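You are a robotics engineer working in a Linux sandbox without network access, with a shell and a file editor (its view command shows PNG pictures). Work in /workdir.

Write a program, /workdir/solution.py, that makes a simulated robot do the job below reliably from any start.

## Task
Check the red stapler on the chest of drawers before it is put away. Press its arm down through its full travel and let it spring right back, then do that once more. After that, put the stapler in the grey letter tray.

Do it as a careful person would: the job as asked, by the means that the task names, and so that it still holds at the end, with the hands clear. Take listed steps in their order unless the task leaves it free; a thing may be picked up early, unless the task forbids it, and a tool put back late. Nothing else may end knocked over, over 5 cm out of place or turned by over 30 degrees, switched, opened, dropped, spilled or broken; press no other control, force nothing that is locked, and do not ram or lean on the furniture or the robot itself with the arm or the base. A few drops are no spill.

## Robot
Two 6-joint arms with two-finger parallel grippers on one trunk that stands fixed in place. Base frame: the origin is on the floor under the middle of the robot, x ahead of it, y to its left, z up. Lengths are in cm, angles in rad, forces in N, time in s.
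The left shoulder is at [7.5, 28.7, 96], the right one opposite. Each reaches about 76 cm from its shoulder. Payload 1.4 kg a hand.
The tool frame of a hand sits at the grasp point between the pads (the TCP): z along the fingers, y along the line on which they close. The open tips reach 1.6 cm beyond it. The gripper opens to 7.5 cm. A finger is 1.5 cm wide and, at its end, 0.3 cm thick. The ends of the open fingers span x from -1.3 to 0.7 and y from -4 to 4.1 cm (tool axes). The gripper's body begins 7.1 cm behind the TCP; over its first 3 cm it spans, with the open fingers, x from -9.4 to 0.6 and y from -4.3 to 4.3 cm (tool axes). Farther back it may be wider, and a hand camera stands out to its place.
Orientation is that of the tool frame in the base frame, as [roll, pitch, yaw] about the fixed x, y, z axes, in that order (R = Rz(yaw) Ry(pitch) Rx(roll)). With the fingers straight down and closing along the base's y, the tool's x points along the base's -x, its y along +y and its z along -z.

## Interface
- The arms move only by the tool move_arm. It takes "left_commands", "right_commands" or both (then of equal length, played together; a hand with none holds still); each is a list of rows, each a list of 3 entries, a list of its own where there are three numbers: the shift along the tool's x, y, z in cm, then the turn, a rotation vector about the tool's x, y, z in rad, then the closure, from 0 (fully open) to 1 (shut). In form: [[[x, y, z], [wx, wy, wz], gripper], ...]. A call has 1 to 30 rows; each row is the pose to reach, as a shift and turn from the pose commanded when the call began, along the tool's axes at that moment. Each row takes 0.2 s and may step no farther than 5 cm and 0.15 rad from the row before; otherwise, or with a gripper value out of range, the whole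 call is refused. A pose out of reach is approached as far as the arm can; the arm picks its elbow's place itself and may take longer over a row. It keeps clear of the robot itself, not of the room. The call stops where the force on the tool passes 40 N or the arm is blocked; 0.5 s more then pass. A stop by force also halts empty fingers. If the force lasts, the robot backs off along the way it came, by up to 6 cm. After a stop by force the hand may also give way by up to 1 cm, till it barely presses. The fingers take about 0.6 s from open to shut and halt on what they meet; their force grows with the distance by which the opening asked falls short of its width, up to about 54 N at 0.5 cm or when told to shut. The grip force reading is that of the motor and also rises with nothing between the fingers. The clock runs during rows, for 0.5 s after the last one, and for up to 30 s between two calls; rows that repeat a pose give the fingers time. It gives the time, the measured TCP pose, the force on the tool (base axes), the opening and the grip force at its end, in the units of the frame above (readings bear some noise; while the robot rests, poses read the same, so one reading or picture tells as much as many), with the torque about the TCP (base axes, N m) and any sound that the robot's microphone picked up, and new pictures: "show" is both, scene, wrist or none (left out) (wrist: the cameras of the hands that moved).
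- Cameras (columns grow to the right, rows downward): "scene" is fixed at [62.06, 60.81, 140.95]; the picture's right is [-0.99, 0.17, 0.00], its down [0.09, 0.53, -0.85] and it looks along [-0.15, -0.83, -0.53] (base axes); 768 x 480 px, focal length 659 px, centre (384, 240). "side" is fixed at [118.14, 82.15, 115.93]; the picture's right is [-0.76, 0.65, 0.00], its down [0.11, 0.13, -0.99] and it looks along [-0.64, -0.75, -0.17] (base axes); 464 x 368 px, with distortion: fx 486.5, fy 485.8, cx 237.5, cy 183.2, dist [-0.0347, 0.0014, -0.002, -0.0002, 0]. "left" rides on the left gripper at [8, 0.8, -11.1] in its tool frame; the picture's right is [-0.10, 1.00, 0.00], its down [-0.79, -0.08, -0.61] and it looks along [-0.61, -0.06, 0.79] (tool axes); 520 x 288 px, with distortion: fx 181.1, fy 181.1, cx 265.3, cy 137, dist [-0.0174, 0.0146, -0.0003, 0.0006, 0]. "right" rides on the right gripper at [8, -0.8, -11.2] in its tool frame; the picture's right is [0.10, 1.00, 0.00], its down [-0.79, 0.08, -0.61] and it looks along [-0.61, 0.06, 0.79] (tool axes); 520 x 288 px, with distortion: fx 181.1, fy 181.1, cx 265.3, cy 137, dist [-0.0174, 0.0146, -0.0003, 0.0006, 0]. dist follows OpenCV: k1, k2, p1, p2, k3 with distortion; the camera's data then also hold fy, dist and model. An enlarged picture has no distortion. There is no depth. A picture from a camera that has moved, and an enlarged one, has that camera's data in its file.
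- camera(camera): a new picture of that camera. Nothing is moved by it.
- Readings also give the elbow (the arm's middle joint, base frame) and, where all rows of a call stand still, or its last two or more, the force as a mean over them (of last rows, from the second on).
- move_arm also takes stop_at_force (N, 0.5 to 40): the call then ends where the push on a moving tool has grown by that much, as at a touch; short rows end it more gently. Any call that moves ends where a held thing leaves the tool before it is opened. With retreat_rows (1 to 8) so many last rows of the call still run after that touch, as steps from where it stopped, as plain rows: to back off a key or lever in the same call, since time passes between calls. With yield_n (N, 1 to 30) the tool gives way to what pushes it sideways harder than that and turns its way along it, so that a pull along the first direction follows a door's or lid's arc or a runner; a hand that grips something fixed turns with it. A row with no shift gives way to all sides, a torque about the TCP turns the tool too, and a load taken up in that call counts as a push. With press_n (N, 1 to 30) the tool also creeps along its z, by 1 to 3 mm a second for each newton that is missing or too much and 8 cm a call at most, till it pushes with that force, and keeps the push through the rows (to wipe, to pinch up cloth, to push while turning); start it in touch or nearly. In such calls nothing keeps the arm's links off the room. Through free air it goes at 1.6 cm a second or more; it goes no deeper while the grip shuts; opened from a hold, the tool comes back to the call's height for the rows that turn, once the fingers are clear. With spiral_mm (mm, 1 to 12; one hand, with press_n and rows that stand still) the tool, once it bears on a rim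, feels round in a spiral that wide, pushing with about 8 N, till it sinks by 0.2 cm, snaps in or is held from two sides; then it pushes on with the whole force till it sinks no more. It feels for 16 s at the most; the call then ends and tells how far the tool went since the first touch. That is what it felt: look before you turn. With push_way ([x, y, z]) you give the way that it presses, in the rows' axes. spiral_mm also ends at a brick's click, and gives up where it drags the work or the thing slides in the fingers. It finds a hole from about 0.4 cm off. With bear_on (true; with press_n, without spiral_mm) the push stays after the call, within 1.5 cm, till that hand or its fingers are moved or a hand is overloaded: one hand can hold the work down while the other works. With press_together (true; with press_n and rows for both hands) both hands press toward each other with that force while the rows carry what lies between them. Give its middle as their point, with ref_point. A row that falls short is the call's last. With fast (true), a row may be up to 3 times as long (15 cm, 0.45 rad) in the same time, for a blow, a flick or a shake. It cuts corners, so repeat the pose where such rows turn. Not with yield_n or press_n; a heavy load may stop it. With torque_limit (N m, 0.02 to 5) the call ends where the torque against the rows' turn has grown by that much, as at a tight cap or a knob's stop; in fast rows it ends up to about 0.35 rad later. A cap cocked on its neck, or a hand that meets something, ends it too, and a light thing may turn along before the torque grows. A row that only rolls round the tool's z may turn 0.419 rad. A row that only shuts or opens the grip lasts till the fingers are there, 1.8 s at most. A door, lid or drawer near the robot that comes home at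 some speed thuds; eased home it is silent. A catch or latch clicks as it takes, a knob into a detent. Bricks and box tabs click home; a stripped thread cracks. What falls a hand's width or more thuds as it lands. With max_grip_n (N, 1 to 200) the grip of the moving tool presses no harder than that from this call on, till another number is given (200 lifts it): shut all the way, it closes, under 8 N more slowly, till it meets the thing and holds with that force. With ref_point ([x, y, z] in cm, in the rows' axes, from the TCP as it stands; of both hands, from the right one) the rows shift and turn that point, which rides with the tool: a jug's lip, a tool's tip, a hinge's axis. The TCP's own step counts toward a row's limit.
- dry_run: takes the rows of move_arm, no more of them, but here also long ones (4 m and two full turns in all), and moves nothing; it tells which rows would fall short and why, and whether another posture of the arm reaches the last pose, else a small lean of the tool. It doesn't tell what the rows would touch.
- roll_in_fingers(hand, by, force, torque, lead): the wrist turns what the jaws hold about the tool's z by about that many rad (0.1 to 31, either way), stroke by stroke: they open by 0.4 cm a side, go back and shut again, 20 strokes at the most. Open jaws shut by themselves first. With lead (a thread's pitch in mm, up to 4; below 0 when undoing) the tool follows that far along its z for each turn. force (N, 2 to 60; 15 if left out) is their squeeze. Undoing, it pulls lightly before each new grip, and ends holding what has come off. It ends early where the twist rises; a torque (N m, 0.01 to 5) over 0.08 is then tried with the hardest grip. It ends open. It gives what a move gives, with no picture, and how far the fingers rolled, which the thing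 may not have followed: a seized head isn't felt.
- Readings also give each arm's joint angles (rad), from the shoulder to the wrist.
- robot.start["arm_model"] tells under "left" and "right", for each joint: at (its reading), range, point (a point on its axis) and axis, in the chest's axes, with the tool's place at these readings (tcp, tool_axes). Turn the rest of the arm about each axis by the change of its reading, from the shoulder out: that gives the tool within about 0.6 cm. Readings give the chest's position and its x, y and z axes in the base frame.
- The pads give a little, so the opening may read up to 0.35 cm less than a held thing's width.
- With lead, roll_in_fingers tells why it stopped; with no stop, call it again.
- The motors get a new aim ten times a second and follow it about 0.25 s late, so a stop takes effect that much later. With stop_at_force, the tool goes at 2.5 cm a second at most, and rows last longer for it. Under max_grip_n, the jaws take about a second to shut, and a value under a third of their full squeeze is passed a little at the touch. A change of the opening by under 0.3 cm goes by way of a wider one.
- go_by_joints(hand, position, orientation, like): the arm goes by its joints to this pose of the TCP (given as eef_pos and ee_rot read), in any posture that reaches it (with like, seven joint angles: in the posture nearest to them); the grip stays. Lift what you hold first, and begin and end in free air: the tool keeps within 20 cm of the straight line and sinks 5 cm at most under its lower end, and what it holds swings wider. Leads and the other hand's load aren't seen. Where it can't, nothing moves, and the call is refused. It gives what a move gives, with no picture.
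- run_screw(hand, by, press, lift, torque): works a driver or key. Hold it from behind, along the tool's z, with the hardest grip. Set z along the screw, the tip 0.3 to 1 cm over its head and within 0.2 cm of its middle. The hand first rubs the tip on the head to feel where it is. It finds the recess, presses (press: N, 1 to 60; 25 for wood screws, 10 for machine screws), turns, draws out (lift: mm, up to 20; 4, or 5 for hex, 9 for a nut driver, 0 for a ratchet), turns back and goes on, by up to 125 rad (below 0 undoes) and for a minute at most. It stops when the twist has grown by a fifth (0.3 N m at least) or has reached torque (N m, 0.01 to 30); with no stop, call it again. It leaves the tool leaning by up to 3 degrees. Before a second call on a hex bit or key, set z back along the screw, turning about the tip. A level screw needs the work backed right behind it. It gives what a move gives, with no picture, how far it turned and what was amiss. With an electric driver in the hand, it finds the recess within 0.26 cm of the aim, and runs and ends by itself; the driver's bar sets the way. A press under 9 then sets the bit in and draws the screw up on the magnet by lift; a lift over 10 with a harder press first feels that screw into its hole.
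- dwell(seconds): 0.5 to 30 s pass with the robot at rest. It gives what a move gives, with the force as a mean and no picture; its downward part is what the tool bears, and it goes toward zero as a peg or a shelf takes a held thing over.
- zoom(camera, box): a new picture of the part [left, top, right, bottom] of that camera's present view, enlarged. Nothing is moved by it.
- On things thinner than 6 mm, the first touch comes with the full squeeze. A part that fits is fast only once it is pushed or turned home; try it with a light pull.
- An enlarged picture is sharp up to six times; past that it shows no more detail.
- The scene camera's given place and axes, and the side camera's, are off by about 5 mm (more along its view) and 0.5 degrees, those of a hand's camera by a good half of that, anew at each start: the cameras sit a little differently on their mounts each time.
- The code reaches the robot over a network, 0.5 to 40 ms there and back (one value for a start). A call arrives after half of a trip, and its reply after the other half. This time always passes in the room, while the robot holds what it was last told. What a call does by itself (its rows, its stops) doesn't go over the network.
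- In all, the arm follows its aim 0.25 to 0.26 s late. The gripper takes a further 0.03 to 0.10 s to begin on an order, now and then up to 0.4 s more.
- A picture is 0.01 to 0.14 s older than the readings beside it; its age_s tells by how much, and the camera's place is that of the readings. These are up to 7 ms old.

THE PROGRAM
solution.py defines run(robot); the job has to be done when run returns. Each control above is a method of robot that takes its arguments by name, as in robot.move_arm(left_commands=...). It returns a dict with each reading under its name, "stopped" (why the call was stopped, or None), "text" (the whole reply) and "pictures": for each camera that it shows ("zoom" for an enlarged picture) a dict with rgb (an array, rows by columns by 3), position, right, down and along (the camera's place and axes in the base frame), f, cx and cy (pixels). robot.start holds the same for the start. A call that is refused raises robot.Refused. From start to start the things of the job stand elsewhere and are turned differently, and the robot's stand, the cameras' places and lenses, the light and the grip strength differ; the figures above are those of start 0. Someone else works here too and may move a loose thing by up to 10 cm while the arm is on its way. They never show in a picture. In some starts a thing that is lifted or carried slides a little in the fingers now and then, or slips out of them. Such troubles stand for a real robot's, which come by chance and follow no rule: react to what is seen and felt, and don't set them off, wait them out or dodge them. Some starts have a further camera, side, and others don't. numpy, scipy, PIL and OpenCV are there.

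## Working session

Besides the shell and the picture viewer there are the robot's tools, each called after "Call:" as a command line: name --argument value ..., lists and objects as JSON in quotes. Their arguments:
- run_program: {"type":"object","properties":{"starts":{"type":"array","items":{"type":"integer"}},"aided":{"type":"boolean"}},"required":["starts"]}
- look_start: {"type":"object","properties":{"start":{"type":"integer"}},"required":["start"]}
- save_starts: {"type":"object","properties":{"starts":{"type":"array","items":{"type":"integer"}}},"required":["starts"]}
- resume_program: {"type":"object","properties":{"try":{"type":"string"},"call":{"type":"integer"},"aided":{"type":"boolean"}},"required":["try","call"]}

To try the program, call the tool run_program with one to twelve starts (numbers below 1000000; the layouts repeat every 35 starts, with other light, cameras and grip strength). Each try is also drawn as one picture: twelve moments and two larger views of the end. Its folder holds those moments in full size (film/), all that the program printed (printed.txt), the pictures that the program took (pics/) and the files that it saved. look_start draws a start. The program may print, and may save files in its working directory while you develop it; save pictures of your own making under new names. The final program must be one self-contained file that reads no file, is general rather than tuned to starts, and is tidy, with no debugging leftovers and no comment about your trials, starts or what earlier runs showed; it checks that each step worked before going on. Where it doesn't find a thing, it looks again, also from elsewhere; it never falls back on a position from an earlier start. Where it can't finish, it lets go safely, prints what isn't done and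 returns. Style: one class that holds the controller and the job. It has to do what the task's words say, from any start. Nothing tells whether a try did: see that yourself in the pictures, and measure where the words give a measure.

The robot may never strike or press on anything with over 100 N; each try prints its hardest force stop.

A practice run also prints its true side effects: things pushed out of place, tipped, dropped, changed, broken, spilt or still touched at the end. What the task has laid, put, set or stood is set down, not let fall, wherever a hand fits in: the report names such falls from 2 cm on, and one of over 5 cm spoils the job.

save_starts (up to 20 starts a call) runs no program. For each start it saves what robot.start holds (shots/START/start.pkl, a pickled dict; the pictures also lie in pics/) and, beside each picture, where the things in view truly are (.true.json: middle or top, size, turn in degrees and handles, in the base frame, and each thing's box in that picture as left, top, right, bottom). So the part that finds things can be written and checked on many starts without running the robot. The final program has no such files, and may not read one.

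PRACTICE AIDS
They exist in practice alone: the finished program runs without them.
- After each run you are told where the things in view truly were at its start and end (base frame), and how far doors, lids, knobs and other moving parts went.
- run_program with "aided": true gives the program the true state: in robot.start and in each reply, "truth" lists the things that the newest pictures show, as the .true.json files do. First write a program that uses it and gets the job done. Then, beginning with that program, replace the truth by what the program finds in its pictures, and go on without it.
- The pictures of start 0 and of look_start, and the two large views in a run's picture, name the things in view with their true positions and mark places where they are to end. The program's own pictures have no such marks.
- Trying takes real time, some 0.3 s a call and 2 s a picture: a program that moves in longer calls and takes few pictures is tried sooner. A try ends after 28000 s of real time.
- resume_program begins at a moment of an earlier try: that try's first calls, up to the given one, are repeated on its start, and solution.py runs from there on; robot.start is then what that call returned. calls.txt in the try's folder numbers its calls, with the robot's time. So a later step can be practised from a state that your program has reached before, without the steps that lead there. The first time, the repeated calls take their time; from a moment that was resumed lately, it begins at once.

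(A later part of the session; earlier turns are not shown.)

```bash
cd /workdir/dev && cat build.sh && cat p1_head.py p2_see.py
```

```text
#!/bin/bash
cd /workdir/dev; cat p1_head.py p2_see.py p3_plan.py p4_job.py > sol.py
if [ "$1" = final ]; then cp sol.py ../solution.py; else cat sol.py wrap.py $1 > ../solution.py; fi
python3 -m py_compile ../solution.py && wc -l sol.py
"""Press the red stapler's arm down twice, then set the stapler into the grey letter tray.

Lengths are in cm and angles in rad. A pose is a place and a matrix whose columns are its axes.
The stapler's origin is the middle of its sole, with x toward its nose and z up.
"""
import contextlib

import cv2
import numpy as np
from scipy.optimize import least_squares
from scipy.spatial.transform import Rotation

UP = np.array([0.0, 0.0, 1.0])
LEVEL = np.array([1.0, 1.0, 0.0])
TOP = 80.0  # height of the chest of drawers
TRAVEL_HEIGHT = TOP + 19.0  # the hand clears what stands on the chest

# The letter tray: half width and length, heights over the chest, half width of its open end.
TRAY_HALF = np.array([12.6, 17.1])
TRAY_WALL, TRAY_LIP, TRAY_FLOOR = 6.5, 1.2, 0.4
TRAY_MOUTH = 9.7

# The stapler's red arm as cross sections: x, half width, underside, top.
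ARM_SECTIONS = np.array([
    (-7.02, 0.87, 3.22, 3.84), (-6.65, 1.59, 2.55, 4.01), (-6.06, 1.73, 2.39, 4.14),
    (-2.84, 1.82, 3.06, 4.88), (0.63, 1.82, 3.56, 5.47), (3.33, 1.83, 3.90, 5.64),
    (5.54, 1.74, 4.04, 5.58), (6.56, 1.55, 4.16, 5.52), (7.09, 0.75, 4.57, 5.44)])
ARM_MIDDLE = np.array([0.0, 0.0, 4.2])
HINGE = np.array([-5.9, 0.0, 2.4])
FULL_TRAVEL = np.radians(9)
STAPLER_HALF = np.array([7.5, 1.9])
STAPLER_WEIGHT = 2.3  # N
PRESS_TORQUE = 50.0  # N cm about the hinge, to begin with
RED, DULL = 0.35, 0.1  # the redness of brown wood lies between these

FINGERTIP = np.array([0.2, 0.0, 1.4])  # centre of the rounded end of the shut fingers
FULL_OPENING = 7.5
JOINT_STIFFNESS = (8000, 8000, 8000, 8000, 1100, 1000, 1000)  # N cm per rad
# How far the joints may stand from their readings, and a fixed camera's places from the true ones.
HAND_DOUBT = np.array([0.012, 0.024, 0.0, 0.022, 0.04, 0.035, 0.047, 1.0, 1.0, 0.3])


# ---------------------------------------------------------------- geometry

def turn(vector):
    return Rotation.from_rotvec(vector).as_matrix()


def turn_of(matrix):
    return Rotation.from_matrix(matrix).as_rotvec()


def grid(*axes):
    return np.stack(np.meshgrid(*axes, indexing="ij"), -1).reshape(-1, len(axes)).astype(float)


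def eased(count):
    """Shares from 0 to 1 that start and end slowly."""
    time = np.linspace(0, 1, count + 1)[1:]
    return time ** 2 * (3 - 2 * time)


def level_way(yaw):
    return np.stack([np.cos(yaw), np.sin(yaw), np.zeros_like(yaw)], -1)


def yaw_of(way):
    return np.arctan2(way[..., 1], way[..., 0])


def tool_axes(heading, lean):
    """Fingers down, leaning forward toward the heading, and closing level across it."""
    ahead = level_way(heading)
    lean = np.asarray(lean)[..., None]
    z = ahead * np.sin(lean) - UP * np.cos(lean)
    y = np.cross(UP, ahead)
    return np.stack([np.cross(y, z), y, z], -1)


def seen_from(spot, points):
    """Level coordinates of points in the frame of something at spot = (x, y, yaw)."""
    return (points[..., :2] - spot[:2]) @ turn(UP * spot[2])[:2, :2]


def outside_box(flat, half):
    """Signed level distance from the outline of a rectangle."""
    over = np.abs(flat) - half
    return np.linalg.norm(np.maximum(over, 0), axis=-1) + np.minimum(over.max(-1), 0)


# ---------------------------------------------------------------- pictures

def red_patches(rgb, redness):
    """What is plainly red, grown out to the next sharp edge so that a pale sheen is taken in."""
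    plain = (redness > RED).astype(np.uint8)
    beyond = (redness < DULL) | (cv2.dilate(plain, np.ones((21, 21), np.uint8)) == 0)
    labels = np.where(beyond, 1, 2 * cv2.erode(plain, np.ones((3, 3), np.uint8))).astype(np.int32)
    cv2.watershed(rgb.astype(np.uint8), labels)
    return np.pad(labels[1:-1, 1:-1] != 1, 1).astype(np.uint8)


def make_view(picture):
    """A picture freed of distortion, with its camera and maps of what is red and what is not red at all."""
    view = {key: np.asarray(picture[key], float) for key in ("position", "right", "down", "along")}
    f, cx, cy = (float(picture[key]) for key in ("f", "cx", "cy"))
    rgb = np.ascontiguousarray(picture["rgb"], np.float32)
    if picture.get("dist") is not None:
        lens = np.array([[f, 0, cx], [0, picture.get("fy", f), cy], [0, 0, 1]])
        ideal = np.array([[f, 0, cx], [0, f, cy], [0, 0, 1]])
        maps = cv2.initUndistortRectifyMap(lens, np.asarray(picture["dist"], float), None, ideal,
                                           rgb.shape[1::-1], cv2.CV_32FC1)
        rgb = cv2.remap(rgb, *maps, cv2.INTER_LINEAR, borderMode=cv2.BORDER_REPLICATE)
    rgb = cv2.GaussianBlur(rgb, (0, 0), 0.8)
    redness = (rgb[..., 0] - rgb[..., 1:].max(-1)) / (rgb[..., 0] + 12)
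    return dict(view, f=f, cx=cx, cy=cy, rgb=rgb, red=red_patches(rgb, redness), dull=redness < DULL)


def alike(before, now):
    """Whether two views show the same, brightness apart."""
    change = np.log(now["rgb"].mean(-1) + 20) - np.log(before["rgb"].mean(-1) + 20)
    return np.mean(np.abs(change - np.median(change)) > 0.15) < 0.004


def project(view, points):
    offset = points - view["position"]
    depth = np.maximum(offset @ view["along"], 0.5)
    return np.stack([view["cx"] + view["f"] * (offset @ view["right"]) / depth,
                     view["cy"] + view["f"] * (offset @ view["down"]) / depth], -1)


def on_level(view, pixels, height):
    """Where the rays through the pixels meet a level plane."""
    rays = view["along"] + (pixels - [view["cx"], view["cy"]]) / view["f"] @ [view["right"], view["down"]]
    return view["position"] + rays * (height - view["position"][2]) / np.minimum(rays[:, 2:], -1e-3)


def sample(image, pixels, outside, *layer):
    col, row = np.moveaxis(np.rint(pixels).astype(int), -1, 0)
    rows, cols = image.shape[:2]
    inside = (col >= 0) & (col < cols) & (row >= 0) & (row < rows)
    return np.where(inside, image[(row.clip(0, rows - 1), col.clip(0, cols - 1), *layer)], outside)


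# ---------------------------------------------------------------- seeing the tray

def tray_edges():
    """Points on the tray's rim, foot, lip and slots, and the direction of the edge at each."""
    side, end = TRAY_HALF
    lines = [((-TRAY_MOUTH, -end, TRAY_LIP), (TRAY_MOUTH, -end, TRAY_LIP), 8)]
    lines += [((-side, end, z), (side, end, z), 10) for z in (0.2, TRAY_WALL)]
    for s in (-1, 1):
        lines += [((s * side, -end, z), (s * side, end, z), 14) for z in (0.2, TRAY_WALL)]
        lines += [((s * side, y, 2), (s * side, y, 5), 1) for y in np.linspace(-13, 13, 8)]
        lines += [((s * TRAY_MOUTH, -end, TRAY_WALL), (s * side, -end, TRAY_WALL), 1),
                  ((s * TRAY_MOUTH, -end, TRAY_LIP), (s * TRAY_MOUTH, -end, TRAY_WALL), 2)]
    points, ways = [], []
    for first, last, count in lines:
        span = np.subtract(last, first)
        points += [first + span * (i + 0.5) / count for i in range(count)]
        ways += [span / np.linalg.norm(span)] * count
    return np.array(points), np.array(ways)


TRAY_POINTS, TRAY_WAYS = tray_edges()
TRAY_INSIDE = grid([-6, 0, 6], [-10, -3, 3, 10], [TRAY_FLOOR])


def stood_at(points, spots):
    """The points of a thing that stands on the chest, for each of the spots (x, y, yaw)."""
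    c, s = np.cos(spots[:, 2:]), np.sin(spots[:, 2:])
    x, y, z = points.T
    return np.stack([spots[:, :1] + c * x - s * y, spots[:, 1:2] + s * x + c * y, TOP + z + 0 * c], -1)


def edge_distances(view):
    """Each pixel's distance from the nearest edge, for twelve directions of edge."""
    level = cv2.GaussianBlur(np.log(view["rgb"] + 20), (0, 0), 0.6)
    gx, gy = (cv2.Sobel(level, cv2.CV_32F, *order) for order in ((1, 0), (0, 1)))
    strongest = np.hypot(gx, gy).argmax(-1)[..., None]
    gx, gy = (1000 * np.take_along_axis(g, strongest, -1)[..., 0] for g in (gx, gy))
    grain = max(float(np.median(np.hypot(gx, gy))), 8.0)
    edges = cv2.Canny(gx.astype(np.int16), gy.astype(np.int16), 2.2 * grain, 4 * grain, L2gradient=True) > 0
    way = np.arctan2(gx, -gy)
    layers = [~(edges & (np.abs(np.sin(way - k * np.pi / 12)) < 0.3)) for k in range(12)]
    return np.stack([cv2.distanceTransform(layer.astype(np.uint8), cv2.DIST_L2, 3) for layer in layers], -1)


def tray_match(view, distances, spots, slack):
    """From 0 to 1: how well a tray at each spot explains the picture's edges and grey."""
    pixels = project(view, stood_at(TRAY_POINTS, spots))
    ways = project(view, stood_at(TRAY_POINTS + TRAY_WAYS, spots)) - pixels
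    gaps = sample(distances, pixels, 99, np.rint(yaw_of(ways) * 12 / np.pi).astype(int) % 12)
    per_cm = view["f"] / np.linalg.norm(stood_at(np.zeros((1, 3)), spots) - view["position"], axis=-1)
    on_edges = np.exp(-0.5 * (gaps / (slack * per_cm + 0.5)) ** 2).mean(1)
    grey = sample(view["dull"], project(view, stood_at(TRAY_INSIDE, spots)), False).mean(1)
    return on_edges * (0.5 + 0.5 * grey)


def refine_tray(view, distances, spot, steps):
    around = grid(*[np.arange(-2, 3)] * 3) * [1, 1, 0.04]
    for step in steps:
        spots = spot + step * around
        matches = tray_match(view, distances, spots, max(0.7 * step, 0.25))
        spot = spots[matches.argmax()]
    return matches.max(), spot


def find_tray(view, known=None):
    """The match and spot of the tray. A known spot stands unless another fits clearly better."""
    distances = edge_distances(view)
    places = grid(np.arange(26, 86, 2), np.arange(-44, 45, 2), [0])
    if known is not None:
        places = places[np.linalg.norm(places[:, :2] - known[:2], axis=1) < 15]
    rough = []
    for yaw in np.arange(0, 2 * np.pi, np.pi / 24):
        spots = places + [0, 0, yaw]
        matches = tray_match(view, distances, spots, 1.0)
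        rough += [(matches[i], spots[i]) for i in np.argsort(-matches)[:2]]
    rough.sort(key=lambda found: -found[0])
    match, spot = max((refine_tray(view, distances, spot + [0, 0, flip], (1.0, 0.5, 0.25))
                       for _, spot in rough[:12] for flip in (0, np.pi)), key=lambda found: found[0])
    if known is not None:
        still = refine_tray(view, distances, known, (0.15,))[0]
        if still > match - 0.1:
            return still, known
    return match, spot


def tray_unchanged(spot, before, now):
    """Whether a later view still shows a fair share of the tray's sharpest marks just where they were."""
    greys = [np.log(view["rgb"].mean(-1) + 20) for view in (before, now)]
    outline = cv2.convexHull(project(before, stood_at(TRAY_POINTS, spot[None]))[0].astype(np.int32))
    region = cv2.fillConvexPoly(np.zeros(greys[0].shape, np.uint8), outline, 1)
    marks = cv2.goodFeaturesToTrack(greys[0], 60, 0.01, 5, mask=region)[:, 0].tolist()
    patches = [[cv2.getRectSubPix(grey, (9, 9), mark) for grey in greys] for mark in marks]
    return np.mean([cv2.matchTemplate(*pair, cv2.TM_CCOEFF_NORMED)[0, 0] > 0.88 for pair in patches]) > 0.2


# ---------------------------------------------------------------- seeing the stapler

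def arm_surface():
    x, half, low, high = ARM_SECTIONS.T[..., None]
    angle = np.linspace(0, 2 * np.pi, 20, endpoint=False)
    power = np.where(np.sin(angle) > 0, 0.4, 0.81)
    y, z = (np.sign(part) * np.abs(part) ** power for part in (np.cos(angle), np.sin(angle)))
    return np.stack([x + 0 * y, half * y, (high + low) / 2 + (high - low) / 2 * z], -1)


ARM_SURFACE = arm_surface()
BASE_POINTS = np.vstack([grid(np.linspace(-6.5, 6.5, 14), [-1.6, 0, 1.6], [0.6]),
                         grid([-6, -5], [-1, 1], [1.3, 2.0])])

# How far a fit may stray from its guess: x, y, z, turns about x, y, z, the arm's travel, apparent size.
FROM_AFAR = np.diag([4.0, 4.0, 0.05, 0.01, 0.01, 0.5, 0.0, 0.012])
IN_FINGERS = np.diag([0.8, 0.8, 0.8, 0.08, 0.08, 0.08, 0.0, 0.0])
ONLY_TRAVEL = np.diag([0.1, 0.1, 0.02, 0.004, 0.004, 0.01, 0.15, 0.0])


def middle_of(stapler):
    return stapler["place"] + stapler["axes"] @ ARM_MIDDLE


def stapler_at(middle, axes):
    return dict(place=middle - axes @ ARM_MIDDLE, axes=axes, travel=0.0, size=1.0)


def relative(stapler, place, axes):
    return stapler_at(axes.T @ (middle_of(stapler) - place), axes.T @ stapler["axes"])


def carried(held, place, axes):
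    return stapler_at(place + axes @ middle_of(held), axes @ held["axes"])


def hold_of(held):
    """The tool's lean that levels a held stapler, the TCP's height over its sole, and how far ahead its middle is."""
    fingers = held["axes"][2]
    along, _, height = -held["place"] @ held["axes"]
    return np.array([np.arctan2(abs(fingers[0]), -fingers[2]), height, -along * np.sign(fingers[0])])


def red_outlines(view):
    outlines = cv2.findContours(view["red"], cv2.RETR_EXTERNAL, cv2.CHAIN_APPROX_NONE)[0]
    limit = np.array(view["red"].shape[::-1]) - 2
    free = [o[((o > 1) & (o < limit)).all(-1)] for o in outlines if cv2.contourArea(o) > 60]
    return [outline.astype(float) for outline in free if len(outline) > 30]


def arm_pieces(view, stapler):
    """The red arm's silhouette, as three convex polygons."""
    surface = (ARM_SURFACE - HINGE) @ turn([0, stapler["travel"], 0]).T + HINGE
    surface = ARM_MIDDLE + (surface - ARM_MIDDLE) * stapler["size"]
    pixels = project(view, surface @ stapler["axes"].T + stapler["place"])
    pieces = [pixels[first:last].reshape(-1, 2) for first, last in ((0, 4), (3, 6), (5, 9))]
    return [piece[cv2.convexHull(piece.astype(np.float32), returnPoints=False)[:, 0]] for piece in pieces]


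def silhouette(view, pieces):
    shape = np.zeros_like(view["red"])
    for piece in pieces:
        cv2.fillConvexPoly(shape, np.rint(piece.clip(-9999, 9999)).astype(np.int32), 1)
    return shape


def red_share(view, stapler):
    """How much of the place where the stapler's arm should be is red."""
    shape = silhouette(view, arm_pieces(view, stapler))
    return (view["red"] & shape).sum() / max(shape.sum(), 1)


def outside_pieces(pieces, pixels):
    gaps = []
    for corners in pieces:
        sides = np.roll(corners, -1, 0) - corners
        normals = sides[:, ::-1] * [1, -1] / (np.linalg.norm(sides, axis=1, keepdims=True) + 1e-9)
        gaps.append((pixels @ normals.T - (corners * normals).sum(1)).max(1))
    return np.min(gaps, 0) + 0.5


def fit_stapler(view, outline, guess, doubt):
    """Move a guessed stapler until its red arm fits the outline, and rate the result."""
    pixels = outline[np.linspace(0, len(outline) - 1, 100).astype(int)]
    noise = 0.4 + 0.04 * view["f"] / np.linalg.norm(middle_of(guess) - view["position"])

    def changed(change):
        change = doubt @ change
        return dict(stapler_at(middle_of(guess) + change[:3], turn(change[3:6]) @ guess["axes"]),
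                    travel=guess["travel"] + change[6], size=guess["size"] + change[7])

    def misfit(change, width):
        gaps = outside_pieces(arm_pieces(view, changed(change)), pixels) / (noise * width)
        return np.r_[0.5 * np.sign(gaps) * np.sqrt(np.log1p(gaps ** 2)), change]

    change = np.zeros(doubt.shape[1])
    for width in (12, 3, 1):
        solved = least_squares(misfit, change, args=(width,), max_nfev=15, ftol=1e-3)
        change = solved.x
    stapler = changed(change)
    pieces = arm_pieces(view, stapler)
    shape = silhouette(view, pieces)
    red = (view["red"] & shape) > 0
    base = project(view, BASE_POINTS @ stapler["axes"].T + stapler["place"])
    base = base[sample(shape, base, 1) == 0]
    shade = view["rgb"][..., 0]
    dark = np.mean(sample(shade, base, 255) < 0.3 * np.median(shade[red])) if red.any() and len(base) else 0.0
    return dict(stapler, change=change, cost=solved.cost, dark_base=dark, filled=red_share(view, stapler),
                in_view=shape.sum() / (1 + sum(cv2.contourArea(piece.astype(np.float32)) for piece in pieces)),
                on_edge=np.mean(np.abs(outside_pieces(pieces, pixels)) < 2 * noise))


def refit_stapler(view, known, doubt):
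    """Fit a known stapler to all the red around it; None if too much of it is hidden."""
    pieces = arm_pieces(view, known)
    near = [outline for outline in red_outlines(view) if outside_pieces(pieces, outline).min() < 5]
    fit = fit_stapler(view, np.vstack(near), known, doubt) if near else None
    return fit if fit and fit["filled"] > 0.6 and fit["on_edge"] > 0.55 else None


def badness(fit):
    return fit["cost"] + 30 * (1 - fit["dark_base"]) + 30 * (1 - fit["filled"])


def find_stapler(view):
    """The stapler, upright or on its side, that best fits a red patch on the chest, or None."""
    fits = []
    for outline in red_outlines(view):
        for roll in (0, np.pi / 2, -np.pi / 2):
            flat = on_level(view, outline, TOP + (STAPLER_HALF[1] if roll else ARM_MIDDLE[2]))
            middle = flat.mean(0)
            if not (28 < middle[0] < 100 and abs(middle[1]) < 50):
                continue
            yaw = yaw_of(np.linalg.svd(flat - middle, full_matrices=False)[2][0])
            for flip in (0, np.pi):
                guess = stapler_at(middle, turn(UP * (yaw + flip)) @ turn([roll, 0, 0]))
                fits.append(fit_stapler(view, outline, guess, FROM_AFAR))
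    fits = [fit for fit in fits if fit["filled"] > 0.72 and fit["in_view"] > 0.45 and fit["on_edge"] > 0.5]
    return min(fits, key=badness, default=None)
```

```bash
cd /workdir/dev && cat p3_plan.py
```

```text
# ---------------------------------------------------------------- reach and clearance

def pose_in(reading, hand):
    return (np.array(reading[f"{hand}_eef_pos"], float),
            Rotation.from_euler("xyz", reading[f"{hand}_ee_rot"]).as_matrix())


def joint_lines(model, angles):
    """Each joint's axis at these angles, with a point on it measured from the TCP."""
    rotation, shift, lines = np.eye(3), np.zeros(3), []
    for point, axis, change in zip(np.array(model["point"]), np.array(model["axis"]), np.subtract(angles, model["at"])):
        lines.append((shift + rotation @ point, rotation @ axis))
        step = turn(change * axis)
        shift, rotation = shift + rotation @ (point - step @ point), rotation @ step
    return [(point - shift - rotation @ model["tcp"], axis) for point, axis in lines]


def error_modes(joints, point):
    """How a point, given from the TCP, shifts and turns with each of the errors in HAND_DOUBT."""
    by_joints = np.array([np.r_[np.cross(axis, point - on_axis), axis] for on_axis, axis in joints]).T
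    return np.c_[by_joints, np.eye(6, 3)] * HAND_DOUBT


def bearing_down(joints, place, axes, force):
    """The command with which the soft arm, standing at this pose, pushes its fingertip straight down."""
    tip, shift = axes @ FINGERTIP, np.zeros(3)
    for (point, axis), stiffness in zip(joints[::-1], JOINT_STIFFNESS[::-1]):
        give = turn(axis * force * (axis @ np.cross(UP, tip - point)) / stiffness)
        shift, axes = point + give @ (shift - point), give @ axes
    return place + shift, axes


def arm_dimensions(start, hand):
    model = start["arm_model"][hand]
    joints = np.array(model["point"], float)
    roll = np.array(model["axis"][6])
    knuckle = joints[6] + roll * ((joints[5] - joints[6]) @ roll)
    foot = np.r_[joints[0, :2], joints[1, 2]]
    return dict(shoulder=foot + start["chest position"],
                offset=np.linalg.norm(joints[1] - foot),
                upper=np.linalg.norm(joints[3] - joints[1]),
                fore=np.linalg.norm(joints[4] - joints[3]),
                wrist=np.linalg.norm(knuckle - joints[4]),
                knuckle=np.array(model["tool_axes"]) @ (knuckle - model["tcp"]),
                shift=np.zeros(3), skew=np.eye(3))


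def as_read(arm, place, axes):
    """What the motors read when the hand truly stands at this pose."""
    return place + arm["shift"], arm["skew"] @ axes


def as_true(arm, place, axes):
    return place - arm["shift"], arm["skew"].T @ axes


def spare_reach(arm, place, axes):
    """Roughly how many cm a tool pose keeps from a stretched elbow, and from each of the wrist's stops."""
    place, axes = as_read(arm, place, axes)
    knuckle = place + axes @ arm["knuckle"] - arm["shoulder"]
    outward = level_way(yaw_of(knuckle))
    fingers = axes[..., 2]
    slope = np.arctan2((fingers * outward).sum(-1), -fingers[..., 2])
    out = (knuckle * outward).sum(-1) - arm["offset"] - arm["wrist"] * np.sin(slope)
    up = knuckle[..., 2] + arm["wrist"] * np.cos(slope)
    span = np.hypot(out, up)
    bend = (span ** 2 + arm["fore"] ** 2 - arm["upper"] ** 2) / (2 * span * arm["fore"])
    pitch = np.arctan2(out, -up) - np.arccos(bend.clip(-1, 1)) - slope
    back = -outward * np.cos(slope)[..., None] - UP * np.sin(slope)[..., None]
    roll = np.arccos((axes[..., 0] * back).sum(-1).clip(-1, 1))
    stretch = arm["upper"] + arm["fore"] - 0.8 - span
    return np.array([stretch, 15 * (1.7 - pitch), 15 * (pitch + 1.2), 15 * (1.95 - roll)])


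def within_reach(arm, place, axes):
    """The place, drawn toward the shoulder as far as it takes to reach it; with more to spare high up."""
    spare = np.interp(place[2] - TOP, [11, 17], [0, 2.5])
    inward = -level_way(yaw_of(place + axes @ arm["knuckle"] - arm["shoulder"]))
    places = place + np.arange(0, 25, 0.05)[:, None] * inward
    return places[np.argmax(spare_reach(arm, places, axes)[0] >= spare)]


def hand_balls(opening):
    """Balls (x, y, z, radius) in the tool frame that cover the fingers, the camera and its stalk."""
    balls = [(8.7, 0.9, -12.0, 1.7), (6.5, 0.7, -11.9, 0.8), (4.5, 0.5, -11.8, 0.8),
             (2.0, 0.3, -11.7, 0.8), (0.0, 0.0, -7.3, 1.0), (0.0, -4.0, -7.3, 1.0), (0.0, 4.0, -7.3, 1.0)]
    for z, back, thickness in ((1.4, -1.0, 0.3), (-0.5, -2.0, 0.5), (-2.0, -2.8, 0.85), (-3.3, -3.8, 1.35),
                               (-4.5, -5.0, 1.85), (-5.7, -7.0, 2.3), (-6.8, -8.5, 2.35)):
        balls += [(x, side * (opening / 2 + thickness - 0.15), z, 0.15) for side in (-1, 1) for x in (0.8, back)]
    return np.array(balls)


def hand_points(place, axes, balls):
    return place[..., None, :] + balls[:, :3] @ np.swapaxes(axes, -1, -2)


def height_over_tray(axes):
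    """The TCP's height at which the lowest part of the hand is level with the tray's rim."""
    balls = hand_balls(FULL_OPENING)
    return TOP + TRAY_WALL - np.min(balls[:, :3] @ axes[2] - balls[:, 3])


def room_around(place, axes, opening, tray):
    """Room between the hand and the tray's walls or the chest: for the camera, the fingers and their tips.
    A tip's room is negative if a wall stands between it and the TCP."""
    balls = hand_balls(opening)
    points = hand_points(place, axes, balls)
    height = points[..., 2] - TOP
    beside = outside_box(seen_from(tray, points), TRAY_HALF)
    wall = np.hypot(beside, np.maximum(height - TRAY_WALL, 0)) - 0.2 - balls[:, 3]
    camera = np.minimum(wall[..., :4].min(-1), height[..., 0] - balls[0, 3])
    own_side = np.sign(outside_box(seen_from(tray, place), TRAY_HALF))
    tips = (own_side[..., None] * beside[..., balls[:, 2] > 0]).min(-1) - 0.35
    return camera, wall[..., 4:].min(-1), tips


def lacking(value, wanted):
    return np.maximum(wanted - value, 0) ** 2


def reach_cost(arm, place, axes, rise):
    spare = np.minimum(spare_reach(arm, place, axes), spare_reach(arm, place + rise * UP, axes)).min(0)
    return 0.4 * lacking(spare, 2.0) + 30 * lacking(spare, 0.3)


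def press_pose(stapler, style, travel=0.0):
    """Tool pose at which the shut fingers touch the top of the stapler's arm at this travel."""
    along, heading, lean, roll = np.moveaxis(style, -1, 0)
    axes = tool_axes(yaw_of(stapler["axes"][:, 0]) + heading, lean) @ turn(roll[..., None] * UP)
    top = np.interp(along, ARM_SECTIONS[:, 0], ARM_SECTIONS[:, 3]) + 0.4
    touch = (np.stack([along, 0 * along, top], -1) - HINGE) @ turn([0, travel, 0]).T + HINGE
    return touch @ stapler["axes"].T + stapler["place"] - axes @ FINGERTIP, axes


def plan_press(arm, stapler, tray, margin):
    """Choose where on the arm to press, and the tool's heading from the nose, lean and roll."""
    styles = grid([2.2, 3.0, 3.8, 4.6], np.radians(np.arange(0, 360, 10)),
                  np.radians(np.arange(24, 80, 3)), np.radians([0, -25, 25, -50, 50]))
    place, axes = press_pose(stapler, styles)
    camera, fingers, _ = room_around(place - 2.0 * UP, axes, 0.0, tray)
    along, heading, lean, roll = styles.T
    cost = (reach_cost(arm, place, axes, 3.0) + lacking(camera, 3.0) + 20 * lacking(camera, 1.2)
            + lacking(fingers, margin) + 0.5 * (4.6 - along) ** 2 + 4 * np.sin(heading) ** 2 + lean ** 2 + 2 * roll ** 2)
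    return styles[cost.argmin()], cost.min()


def grip_pose(stapler, style):
    """Tool pose with the fingers on both sides of the stapler's arm."""
    along, heading, lean, height = np.moveaxis(style, -1, 0)[:4]
    return (np.stack([along, 0 * along, height], -1) @ stapler["axes"].T + stapler["place"],
            tool_axes(yaw_of(stapler["axes"][:, 0]) + heading, lean))


def plan_set_down(arm, tray, lean, height, aheads):
    """For each distance of the stapler's middle ahead of the TCP: the cost and the tool pose
    of the best spot in the tray."""
    spots = grid(np.arange(-8, 8.1, 1.0), np.arange(-12, 12.1, 1.5), np.radians(np.arange(-72, 73, 8)))
    place = np.c_[spots[:, :2] @ turn(UP * tray[2])[:2, :2].T + tray[:2],
                  np.full(len(spots), TOP + TRAY_FLOOR + height)]
    heading = yaw_of(place - arm["shoulder"]) + spots[:, 2]
    axes = tool_axes(heading, lean)
    camera, fingers, _ = room_around(place, axes, 6.0, tray)
    cost = (reach_cost(arm, place, axes, 5.0) + 0.6 * lacking(camera, 3.5) + 20 * lacking(camera, 1.2)
            + 0.6 * lacking(fingers, 2.5) + 0.003 * (spots[:, :2] ** 2).sum(1) + 0.3 * spots[:, 2] ** 2)
    plans = []
    for ahead in aheads:
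        corners = grid([-1, 1], [-1, 1], [0]) * np.r_[STAPLER_HALF, 0] + [ahead, 0, 0]
        corners = hand_points(place, turn(heading[:, None] * UP), corners)
        room = -outside_box(seen_from(tray, corners), TRAY_HALF).max(1) - 0.3
        total = cost + 0.6 * lacking(room, 4.0) + 20 * lacking(room, 1.8)
        best = total.argmin()
        plans.append((total[best], place[best], axes[best]))
    return plans


def plan_grip(arm, stapler, tray, margin):
    """Choose the grip (place along the arm, heading, lean, height, opening) that suits both pick and place."""
    alongs = np.linspace(-4.5, 4.5, 7)
    along, end, skew, raised = grid(alongs, [0, np.pi], np.radians(np.arange(-24, 25, 6)), [0, 0.5, 1.0]).T
    height = 3.3 + 0.08 * along + raised * (0.8 + 0.05 * along)
    best = (np.inf, None)
    for lean in np.radians(np.arange(21, 67, 3)):
        set_down = np.array([plan[0] for plan in plan_set_down(arm, tray, lean, 3.4, alongs)])
        for opening in (FULL_OPENING, 6.4, 5.5, 4.9):
            styles = np.c_[along, end + skew, np.full(len(end), lean), height, np.full(len(end), opening)]
            place, axes = grip_pose(stapler, styles)
            camera, fingers, tips = room_around(place, axes, opening, tray)
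            play = opening / 2 * np.cos(skew) - 2.2 * np.abs(np.sin(skew)) - STAPLER_HALF[1]
            cost = (reach_cost(arm, place, axes, 5.0) + lacking(camera, 2.8) + 20 * lacking(camera, 1.0)
                    + 1.5 * lacking(fingers, margin) + 12 * lacking(tips, 1.0)
                    + 0.7 * lacking(play, 1.7) + 20 * lacking(play, 0.7) + 12 * skew ** 2
                    + 0.12 * along ** 2 + 0.5 * lean ** 2 + 0.5 * raised
                    + np.interp(-along * np.cos(end), alongs, set_down))
            if cost.min() < best[0]:
                best = (cost.min(), styles[cost.argmin()])
    return best[1], best[0]
```

```bash
cd /workdir/dev && cat p4_job.py
```

```text
# ---------------------------------------------------------------- the job

class StaplerJob:
    """Drives the left hand through the job, checking each step by sight and by feel."""

    def __init__(self, robot):
        self.robot = robot
        self.reading = robot.start
        self.cameras = [name for name in ("scene", "side") if name in robot.start["pictures"]]
        self.arm = arm_dimensions(robot.start, "left")
        self.hand_errors = np.zeros(len(HAND_DOUBT))
        self.home = self.command = self.aim = pose_in(robot.start, "left")
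        self.effort = 0.0  # downward push that the command holds beyond the aim
        self.adrift = False  # after a stop, the command is only roughly known
        self.opening = FULL_OPENING
        self.stapler = self.tray = None
        self.staplers_seen, self.trays_seen = {}, {}  # by each fixed camera
        self.camera_errors = {name: np.zeros(3) for name in self.cameras}
        self.droop = 0.0  # of the stapler's arm between the last two close looks
        self.held = self.first_held = None  # the stapler as seen in the tool frame
        self.hold = self.first_hold = None  # see hold_of
        self.margin = 1.8  # room wanted between the fingers and the tray
        self.presses = 0

    # ------------------------------------------------------------ moving

    def measured(self):
        return as_true(self.arm, *pose_in(self.reading, "left"))

    def tip_height(self):
        place, axes = self.measured()
        return place[2] + axes[2] @ FINGERTIP

    def lag(self):
        """How far the hand stands above its aim."""
        return self.measured()[0][2] - self.aim[0][2]

    def joints(self):
        return joint_lines(self.robot.start["arm_model"]["left"], self.reading["left_joint angles"])

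    def reckon(self):
        """Work out how far the hand's readings are off in the present posture."""
        aim = as_read(self.arm, *self.aim)
        error = error_modes(self.joints(), np.zeros(3)) @ self.hand_errors
        self.arm.update(shift=error[:3], skew=turn(error[3:]))
        self.aim = as_true(self.arm, *aim)

    def play(self, steps):
        """Run through the steps (place, axes, effort); False if the robot stopped short."""
        joints, (origin, frame) = self.joints(), self.command
        commands = [bearing_down(joints, *as_read(self.arm, *pose), effort) for *pose, effort in steps]
        closure = float(1 - self.opening / FULL_OPENING)
        self.reading = self.robot.move_arm(left_commands=[
            [(frame.T @ (place - origin)).tolist(), turn_of(frame.T @ axes).tolist(), closure]
            for place, axes in commands])
        if self.reading["stopped"] or "out of reach" in self.reading["text"]:
            self.command, self.aim, self.effort = pose_in(self.reading, "left"), self.measured(), 0.0
            self.adrift = True
            return False
        self.command, self.aim, self.effort = commands[-1], steps[-1][:2], steps[-1][2]
        self.reckon()
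        return True

    def move(self, place, axes=None, effort=None, pace=1.2):
        """Ease along a straight line, kept within reach, at about pace cm or N a row."""
        (origin, frame), push = self.aim, self.effort
        swing = np.zeros(3) if axes is None else turn_of(axes @ frame.T)
        more = 0.0 if effort is None else effort - push
        rows = int(max((np.linalg.norm(place - origin) + abs(more)) / pace, np.linalg.norm(swing) / 0.06)) + 3
        legs = -(-rows // 30)
        for leg in range(legs):
            steps = []
            for share in (leg + eased(-(-rows // legs))) / legs:
                turned = turn(share * swing) @ frame
                reached = within_reach(self.arm, origin + share * (place - origin), turned)
                steps.append((reached, turned, push + share * more))
            if not self.play(steps):
                return False
        return True

    def rise(self, by, **how):
        return self.move(self.aim[0] + by * UP, **how)

    def regain_command(self):
        """In free air, give the arm an absolute command again after a stop has left it with an unknown one."""
        if self.adrift:
            with contextlib.suppress(self.robot.Refused):
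                self.reading = self.robot.go_by_joints(
                    hand="left", position=self.command[0].tolist(), like=self.reading["left_joint angles"],
                    orientation=Rotation.from_matrix(self.command[1]).as_euler("xyz").tolist())
                self.adrift = False

    def travel(self, place, axes):
        """Go to a pose by way of a height at which the hand clears what stands on the chest."""
        near = np.linalg.norm((place - self.aim[0])[:2]) < 10 and np.linalg.norm(turn_of(axes @ self.aim[1].T)) < 0.6
        height = max(height_over_tray(self.aim[1]), height_over_tray(axes)) + 2.5 if near else TRAVEL_HEIGHT
        if height > self.aim[0][2] + 1:
            self.rise(height - self.aim[0][2])
        self.regain_command()
        self.move(np.r_[place[:2], max(height, place[2])], axes, pace=1.2 if near else 2.0)
        if height > place[2]:
            self.move(place, axes)

    def line_up(self, place, axes):
        """Go to a pose and take out the level error that the soft joints leave."""
        self.regain_command()
        self.move(place, axes, pace=0.8)
        for _ in range(3):
            error = (place - self.measured()[0]) * LEVEL
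            if abs(error @ self.stapler["axes"][:, 1]) < 0.25 and np.linalg.norm(error) < 0.6:
                break
            self.move(self.aim[0] + error)

    def sink_to(self, height):
        """Lower the hand by degrees; False if something holds it up."""
        for _ in range(6):
            missing = self.measured()[0][2] - height
            if missing < 0.45 or not self.rise(-min(missing, 2.8), pace=0.6) or self.lag() > 2.6:
                break
        return self.measured()[0][2] - height < 0.9

    def set_opening(self, opening):
        self.opening = opening
        self.play([(*self.aim, self.effort)] * 4)

    def park_right_hand(self):
        """Draw the idle hand back toward its shoulder if it hangs where the left arm must pass."""
        place, axes = pose_in(self.reading, "right")
        parked = arm_dimensions(self.robot.start, "right")["shoulder"] + [16, 7, 3]
        if place[1] > parked[1]:
            rows = [[(share * axes.T @ (parked - place)).tolist(), [0, 0, 0], 0] for share in eased(12)]
            self.reading = self.robot.move_arm(right_commands=rows)

    # ------------------------------------------------------------ looking

    def view(self, camera):
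        return make_view(self.robot.camera(camera=camera)["pictures"][camera])

    def hand_view(self):
        """The view from the hand, at its true pose, once it has settled in the play of its joints."""
        view = None
        for _ in range(6):
            self.reading = self.robot.dwell(seconds=0.5)
            before, view = view, self.view("left")
            if before and alike(before, view):
                break
        back = self.arm["skew"].T
        return dict(view, **{key: back @ view[key] for key in ("right", "down", "along")},
                    position=self.measured()[0] + back @ (view["position"] - self.reading["left_eef_pos"]))

    def close_up(self, camera, stapler):
        """An enlarged view from a fixed camera, just wide enough for the stapler."""
        picture = self.robot.start["pictures"][camera]
        half = 10.5 * picture["f"] / np.linalg.norm(middle_of(stapler) - picture["position"])
        size = np.array(picture["rgb"].shape[1::-1])
        centre = project(picture, middle_of(stapler)).clip(half, size - half)
        box = np.r_[centre - half, centre + half].round().astype(int).tolist()
        return make_view(self.robot.zoom(camera=camera, box=box)["pictures"]["zoom"])

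    def locate_stapler(self):
        """Find the stapler with the fixed cameras, or else with the hand's; False if none shows it."""
        self.staplers_seen = {}
        for camera in self.cameras:
            rough = find_stapler(self.view(camera))
            if rough:
                self.staplers_seen[camera] = find_stapler(self.close_up(camera, rough)) or rough
        found = next(iter(self.staplers_seen.values()), None) or find_stapler(self.hand_view())
        for camera, seen in self.staplers_seen.items():
            self.camera_errors[camera] = (middle_of(seen) - middle_of(found)) * LEVEL
        self.stapler = found or self.stapler
        return found is not None

    def stapler_stayed(self):
        """Whether a fixed camera still shows the stapler where it found it."""
        for camera, known in self.staplers_seen.items():
            fit = refit_stapler(self.close_up(camera, known), known, FROM_AFAR)
            if fit and np.linalg.norm(middle_of(fit) - middle_of(known)) < 0.8:
                return True
        return False

    def locate_tray(self, least_match=0.55):
        """Bring the tray's spot up to date; False if no camera shows it well enough."""
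        views = {}
        for camera in self.cameras:
            views[camera] = self.view(camera)
            if camera in self.trays_seen and tray_unchanged(*self.trays_seen[camera], views[camera]):
                return True
        found = {}
        for camera, view in views.items():
            known = self.trays_seen[camera][0] if camera in self.trays_seen else None
            match, spot = find_tray(view, known)
            if match > least_match:
                found[camera] = (spot, view)
        if found:
            camera = next(iter(found))
            self.trays_seen, self.tray = found, found[camera][0] - self.camera_errors[camera]
        return bool(found)

    def tray_stayed(self):
        was = self.tray
        return self.locate_tray() and np.linalg.norm(np.r_[(self.tray - was)[:2], 15 * np.sin(self.tray[2] - was[2])]) < 1.0

    def survey(self):
        """Find the stapler and the tray, with the hand out of the way; if need be, from elsewhere."""
        others = [(self.arm["shoulder"] + out * level_way(yaw) + 6 * UP, tool_axes(heading, 0.1))
                  for out, yaw, heading in ((24, 0.1, 0.1), (40, -0.55, -0.55), (40, 0.0, -0.8))]
        vantages = [self.home] + others
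        for least_match in (0.6, 0.48):
            for place, axes in vantages:
                if np.linalg.norm(place - self.aim[0]) > 4:
                    self.park_right_hand()
                    self.travel(place, axes)
                if self.locate_stapler() and self.locate_tray(least_match):
                    return
        raise RuntimeError("the stapler and the tray could not both be found")

    def fit_from_hand(self, guess, doubt):
        view = self.hand_view()
        fits = [fit_stapler(view, outline, guess, doubt) for outline in red_outlines(view)]
        fits = [fit for fit in fits if fit["filled"] > 0.7 and fit["on_edge"] > 0.55]
        return min(fits, key=lambda fit: fit["cost"], default=None)

    def look_closely(self, limit=1.5, doubt=0.4):
        """Correct the hand's errors by how its camera shows the stapler; False if that is farther off than the limit."""
        middle, axes = middle_of(self.stapler), self.stapler["axes"]
        modes = error_modes(self.joints(), middle - self.measured()[0])
        fit = self.fit_from_hand(stapler_at(middle, axes), doubt * np.eye(8, 6) @ modes)
        if not fit or np.linalg.norm((middle_of(fit) - middle)[:2]) > limit:
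            return False
        if fit["axes"][:, 0] @ axes[:, 0] < np.cos(0.2):
            return False
        self.hand_errors = self.hand_errors + doubt * fit["change"]
        self.droop = (axes - fit["axes"])[2, 0]
        self.reckon()
        return True

    def take_bearings(self):
        """Find the things from afar, then match the hand to them from where its camera sees the whole stapler."""
        for attempt in range(5):
            self.survey()
            self.park_right_hand()
            heading = yaw_of(self.stapler["place"] - self.arm["shoulder"])
            lookout = self.stapler["place"] * LEVEL - 6.0 * level_way(heading) + (TOP + 14.5) * UP
            self.opening = FULL_OPENING
            self.travel(lookout, tool_axes(heading, 0.5))
            if self.look_closely(limit=5.0 if self.stapler_stayed() else 1.5 + attempt, doubt=1.0):
                return
        raise RuntimeError("the hand's camera does not show the stapler where the fixed cameras do")

    def travel_seen(self, pressed):
        """The most travel that these fixed cameras' views show against new ones, or None if it was hidden."""
        travels = []
        for camera, view in pressed.items():
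            known = self.staplers_seen[camera]
            at_rest = refit_stapler(self.close_up(camera, known), known, FROM_AFAR)
            down = at_rest and refit_stapler(view, at_rest, ONLY_TRAVEL)
            if down:
                travels.append(down["travel"])
        return max(travels, default=None)

    def choose(self, plan):
        style, cost = plan(self.arm, self.stapler, self.tray, self.margin)
        if cost > 300:
            raise RuntimeError("the stapler stands where the hand cannot get at it")
        return style

    def hover(self, pose_of, style, height):
        """Line the hand up over the stapler by sight; False if the stapler has been moved."""
        for _ in range(3):
            place, axes = pose_of(self.stapler, style)
            self.line_up(place + height * UP, axes)
            if not self.look_closely():
                return False
            if abs((pose_of(self.stapler, style)[0] - self.measured()[0]) @ self.stapler["axes"][:, 1]) < 0.3:
                break
        return True

    def approach(self, plan, pose_of, height):
        """Bring the hand over the stapler, starting over whenever something has been moved meanwhile."""
        for _ in range(5):
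            style = self.choose(plan)
            place, axes = pose_of(self.stapler, style)
            self.travel(np.r_[place[:2], max(place[2] + height + 1.5, height_over_tray(axes) + 2.0)], axes)
            if self.look_closely() and self.tray_stayed():
                self.opening = style[4] if plan is plan_grip else 0.0
                if self.hover(pose_of, style, height) and self.tray_stayed():
                    return style
            self.take_bearings()
        raise RuntimeError("the hand could not be lined up with the stapler")

    # ------------------------------------------------------------ pressing

    def press_twice(self):
        style = None
        for _ in range(6):
            if style is None:
                style = self.approach(plan_press, press_pose, 1.6)
            went_through = self.stroke(style)
            in_place = self.look_closely()
            if in_place and self.droop > FULL_TRAVEL / 2:
                raise RuntimeError("the stapler's arm did not spring back")
            self.presses += bool(went_through)
            if not (in_place and (self.presses == 2 or self.hover(press_pose, style, 1.6))):
                self.take_bearings()
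                style = None
            if self.presses == 2:
                return
        raise RuntimeError("the stapler's arm did not go through its travel")

    def stroke(self, style):
        """Press the arm down to its stop, no harder than it takes, and lift off; True if it went all the way."""
        touch, axes = press_pose(self.stapler, style)
        bottom = press_pose(self.stapler, style, FULL_TRAVEL)[0]
        correction = (self.aim[0] - self.measured()[0]) * LEVEL
        for step in range(7):
            height = self.tip_height()
            free = self.move(bottom + correction, axes, PRESS_TORQUE / (style[0] - HINGE[0]) * (1 + 0.15 * step), 1.0)
            heard = "thud" in self.reading["text"]
            stalled = step > 2 and height - self.tip_height() < 0.15
            short = self.measured()[0][2] - bottom[2]
            if heard or stalled or not free or short < -2.0:
                break
        pressed = {} if heard else {name: self.close_up(name, seen) for name, seen in self.staplers_seen.items()}
        self.move(touch + correction + 3.5 * UP, axes, effort=0.0, pace=1.6)
        self.regain_command()
        travel = self.travel_seen(pressed)
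        if travel is not None:
            return travel > 0.88 * FULL_TRAVEL
        return short > -2.0 if heard else stalled and -1.2 < short < 0.6

    # ------------------------------------------------------------ putting away

    def still_held(self):
        """Feel whether the stapler is between the fingers, and see whether it has slid there."""
        if not 2.4 < self.reading["left_grip_width"] < 4.6:
            self.held = None
            return False
        fit = self.fit_from_hand(carried(self.held, *self.measured()), IN_FINGERS)
        if fit:
            self.held = relative(fit, *self.measured())
            self.first_held = self.first_held or self.held
            slide = hold_of(self.held) - hold_of(self.first_held)
            self.hold = self.first_hold + slide * (np.abs(slide) > [0.12, 0.7, 0.7])
        return True

    def grip(self):
        style = self.approach(plan_grip, grip_pose, 4.8)
        if not self.sink_to(grip_pose(self.stapler, style)[0][2]):
            self.margin += 1.0
            return False
        if red_share(self.hand_view(), self.stapler) < 0.5:
            return False
        self.set_opening(0.0)
        self.held, self.first_held = relative(self.stapler, *self.measured()), None
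        self.hold = self.first_hold = hold_of(self.held)
        return self.still_held()

    def comes_free(self):
        """Try a small lift, and put the stapler back if the tray comes along."""
        self.rise(self.lag() + 2.0, effort=-STAPLER_WEIGHT, pace=0.8)
        if not self.still_held():
            return False
        if self.tray_stayed():
            return True
        self.rest_on(self.stapler["place"][2])
        return False

    def lift_clear(self):
        """Raise the stapler over the tray's rim, and higher again if it slides down in the fingers."""
        for _ in range(3):
            missing = TOP + TRAY_WALL + 4.5 + self.hold[1] - self.aim[0][2]
            if missing < 0.8:
                break
            self.rise(missing, effort=-STAPLER_WEIGHT)
            if not self.still_held():
                return False
        return True

    def resting_pose(self):
        lean, height, ahead = self.hold
        return plan_set_down(self.arm, self.tray, lean, height, [ahead])[0][1:]

    def carry(self):
        """Bring the stapler into the tray and rest it on the floor there; False if it was lost."""
        origin, frame = self.aim
        for attempt in range(5):
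            if not self.lift_clear():
                return False
            if attempt:
                self.move(np.r_[origin[:2], self.aim[0][2]], frame)
                self.locate_tray(0.48)
            place, axes = self.resting_pose()
            self.move(np.r_[place[:2], self.aim[0][2]], axes, pace=1.6)
            if not self.still_held():
                return False
            if not self.tray_stayed():
                continue
            place, axes = self.resting_pose()
            self.move(place + 2.0 * UP, axes, pace=0.9)
            if not self.still_held():
                return False
            if self.lag() < 2.4 and self.tray_stayed() and self.rest_on(TOP + TRAY_FLOOR):
                return True
        raise RuntimeError("the stapler could not be brought down in the tray")

    def rest_on(self, level):
        """Lower the stapler till its weight is taken over; False if that was not at this level."""
        self.rise(level + self.hold[1] - self.aim[0][2], effort=0.0, pace=0.6)
        for _ in range(4):
            height = self.tip_height()
            self.rise(0.0, effort=self.effort + 0.9)
            if height - self.tip_height() < 0.35:
                break
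        return self.lag() < 2.0

    def let_go(self):
        if self.held:
            left = carried(self.held, *self.measured())
            self.stapler = stapler_at(np.r_[middle_of(left)[:2], TOP + TRAY_FLOOR + ARM_MIDDLE[2]],
                                      turn(UP * yaw_of(left["axes"][:, 0])))
        self.set_opening(self.opening or 6.2)
        self.held = None
        self.rise(max(TOP + 13.0 - self.aim[0][2], 0.0), effort=0.0, pace=1.0)

    def lies_in_tray(self):
        corners = grid([-1, 1], [-1, 1], [0]) * np.r_[STAPLER_HALF, 0] @ self.stapler["axes"].T + self.stapler["place"]
        return outside_box(seen_from(self.tray, corners), TRAY_HALF).max() < 0

    def put_away(self):
        for _ in range(6):
            set_down = self.grip() and self.comes_free() and self.carry()
            self.let_go()
            if set_down and self.look_closely(limit=2.5, doubt=1.0):
                self.travel(*self.home)
                if self.tray_stayed() and self.lies_in_tray():
                    return
            self.take_bearings()
            if set_down and self.lies_in_tray():
                return
        raise RuntimeError("the stapler could not be carried into the tray")

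    def run(self):
        try:
            self.take_bearings()
            self.press_twice()
            self.put_away()
            print("Done: the stapler was pressed twice and lies in the letter tray.")
        except (RuntimeError, self.robot.Refused) as problem:
            print(f"Stopped: {problem}")


def run(robot):
    StaplerJob(robot).run()
```

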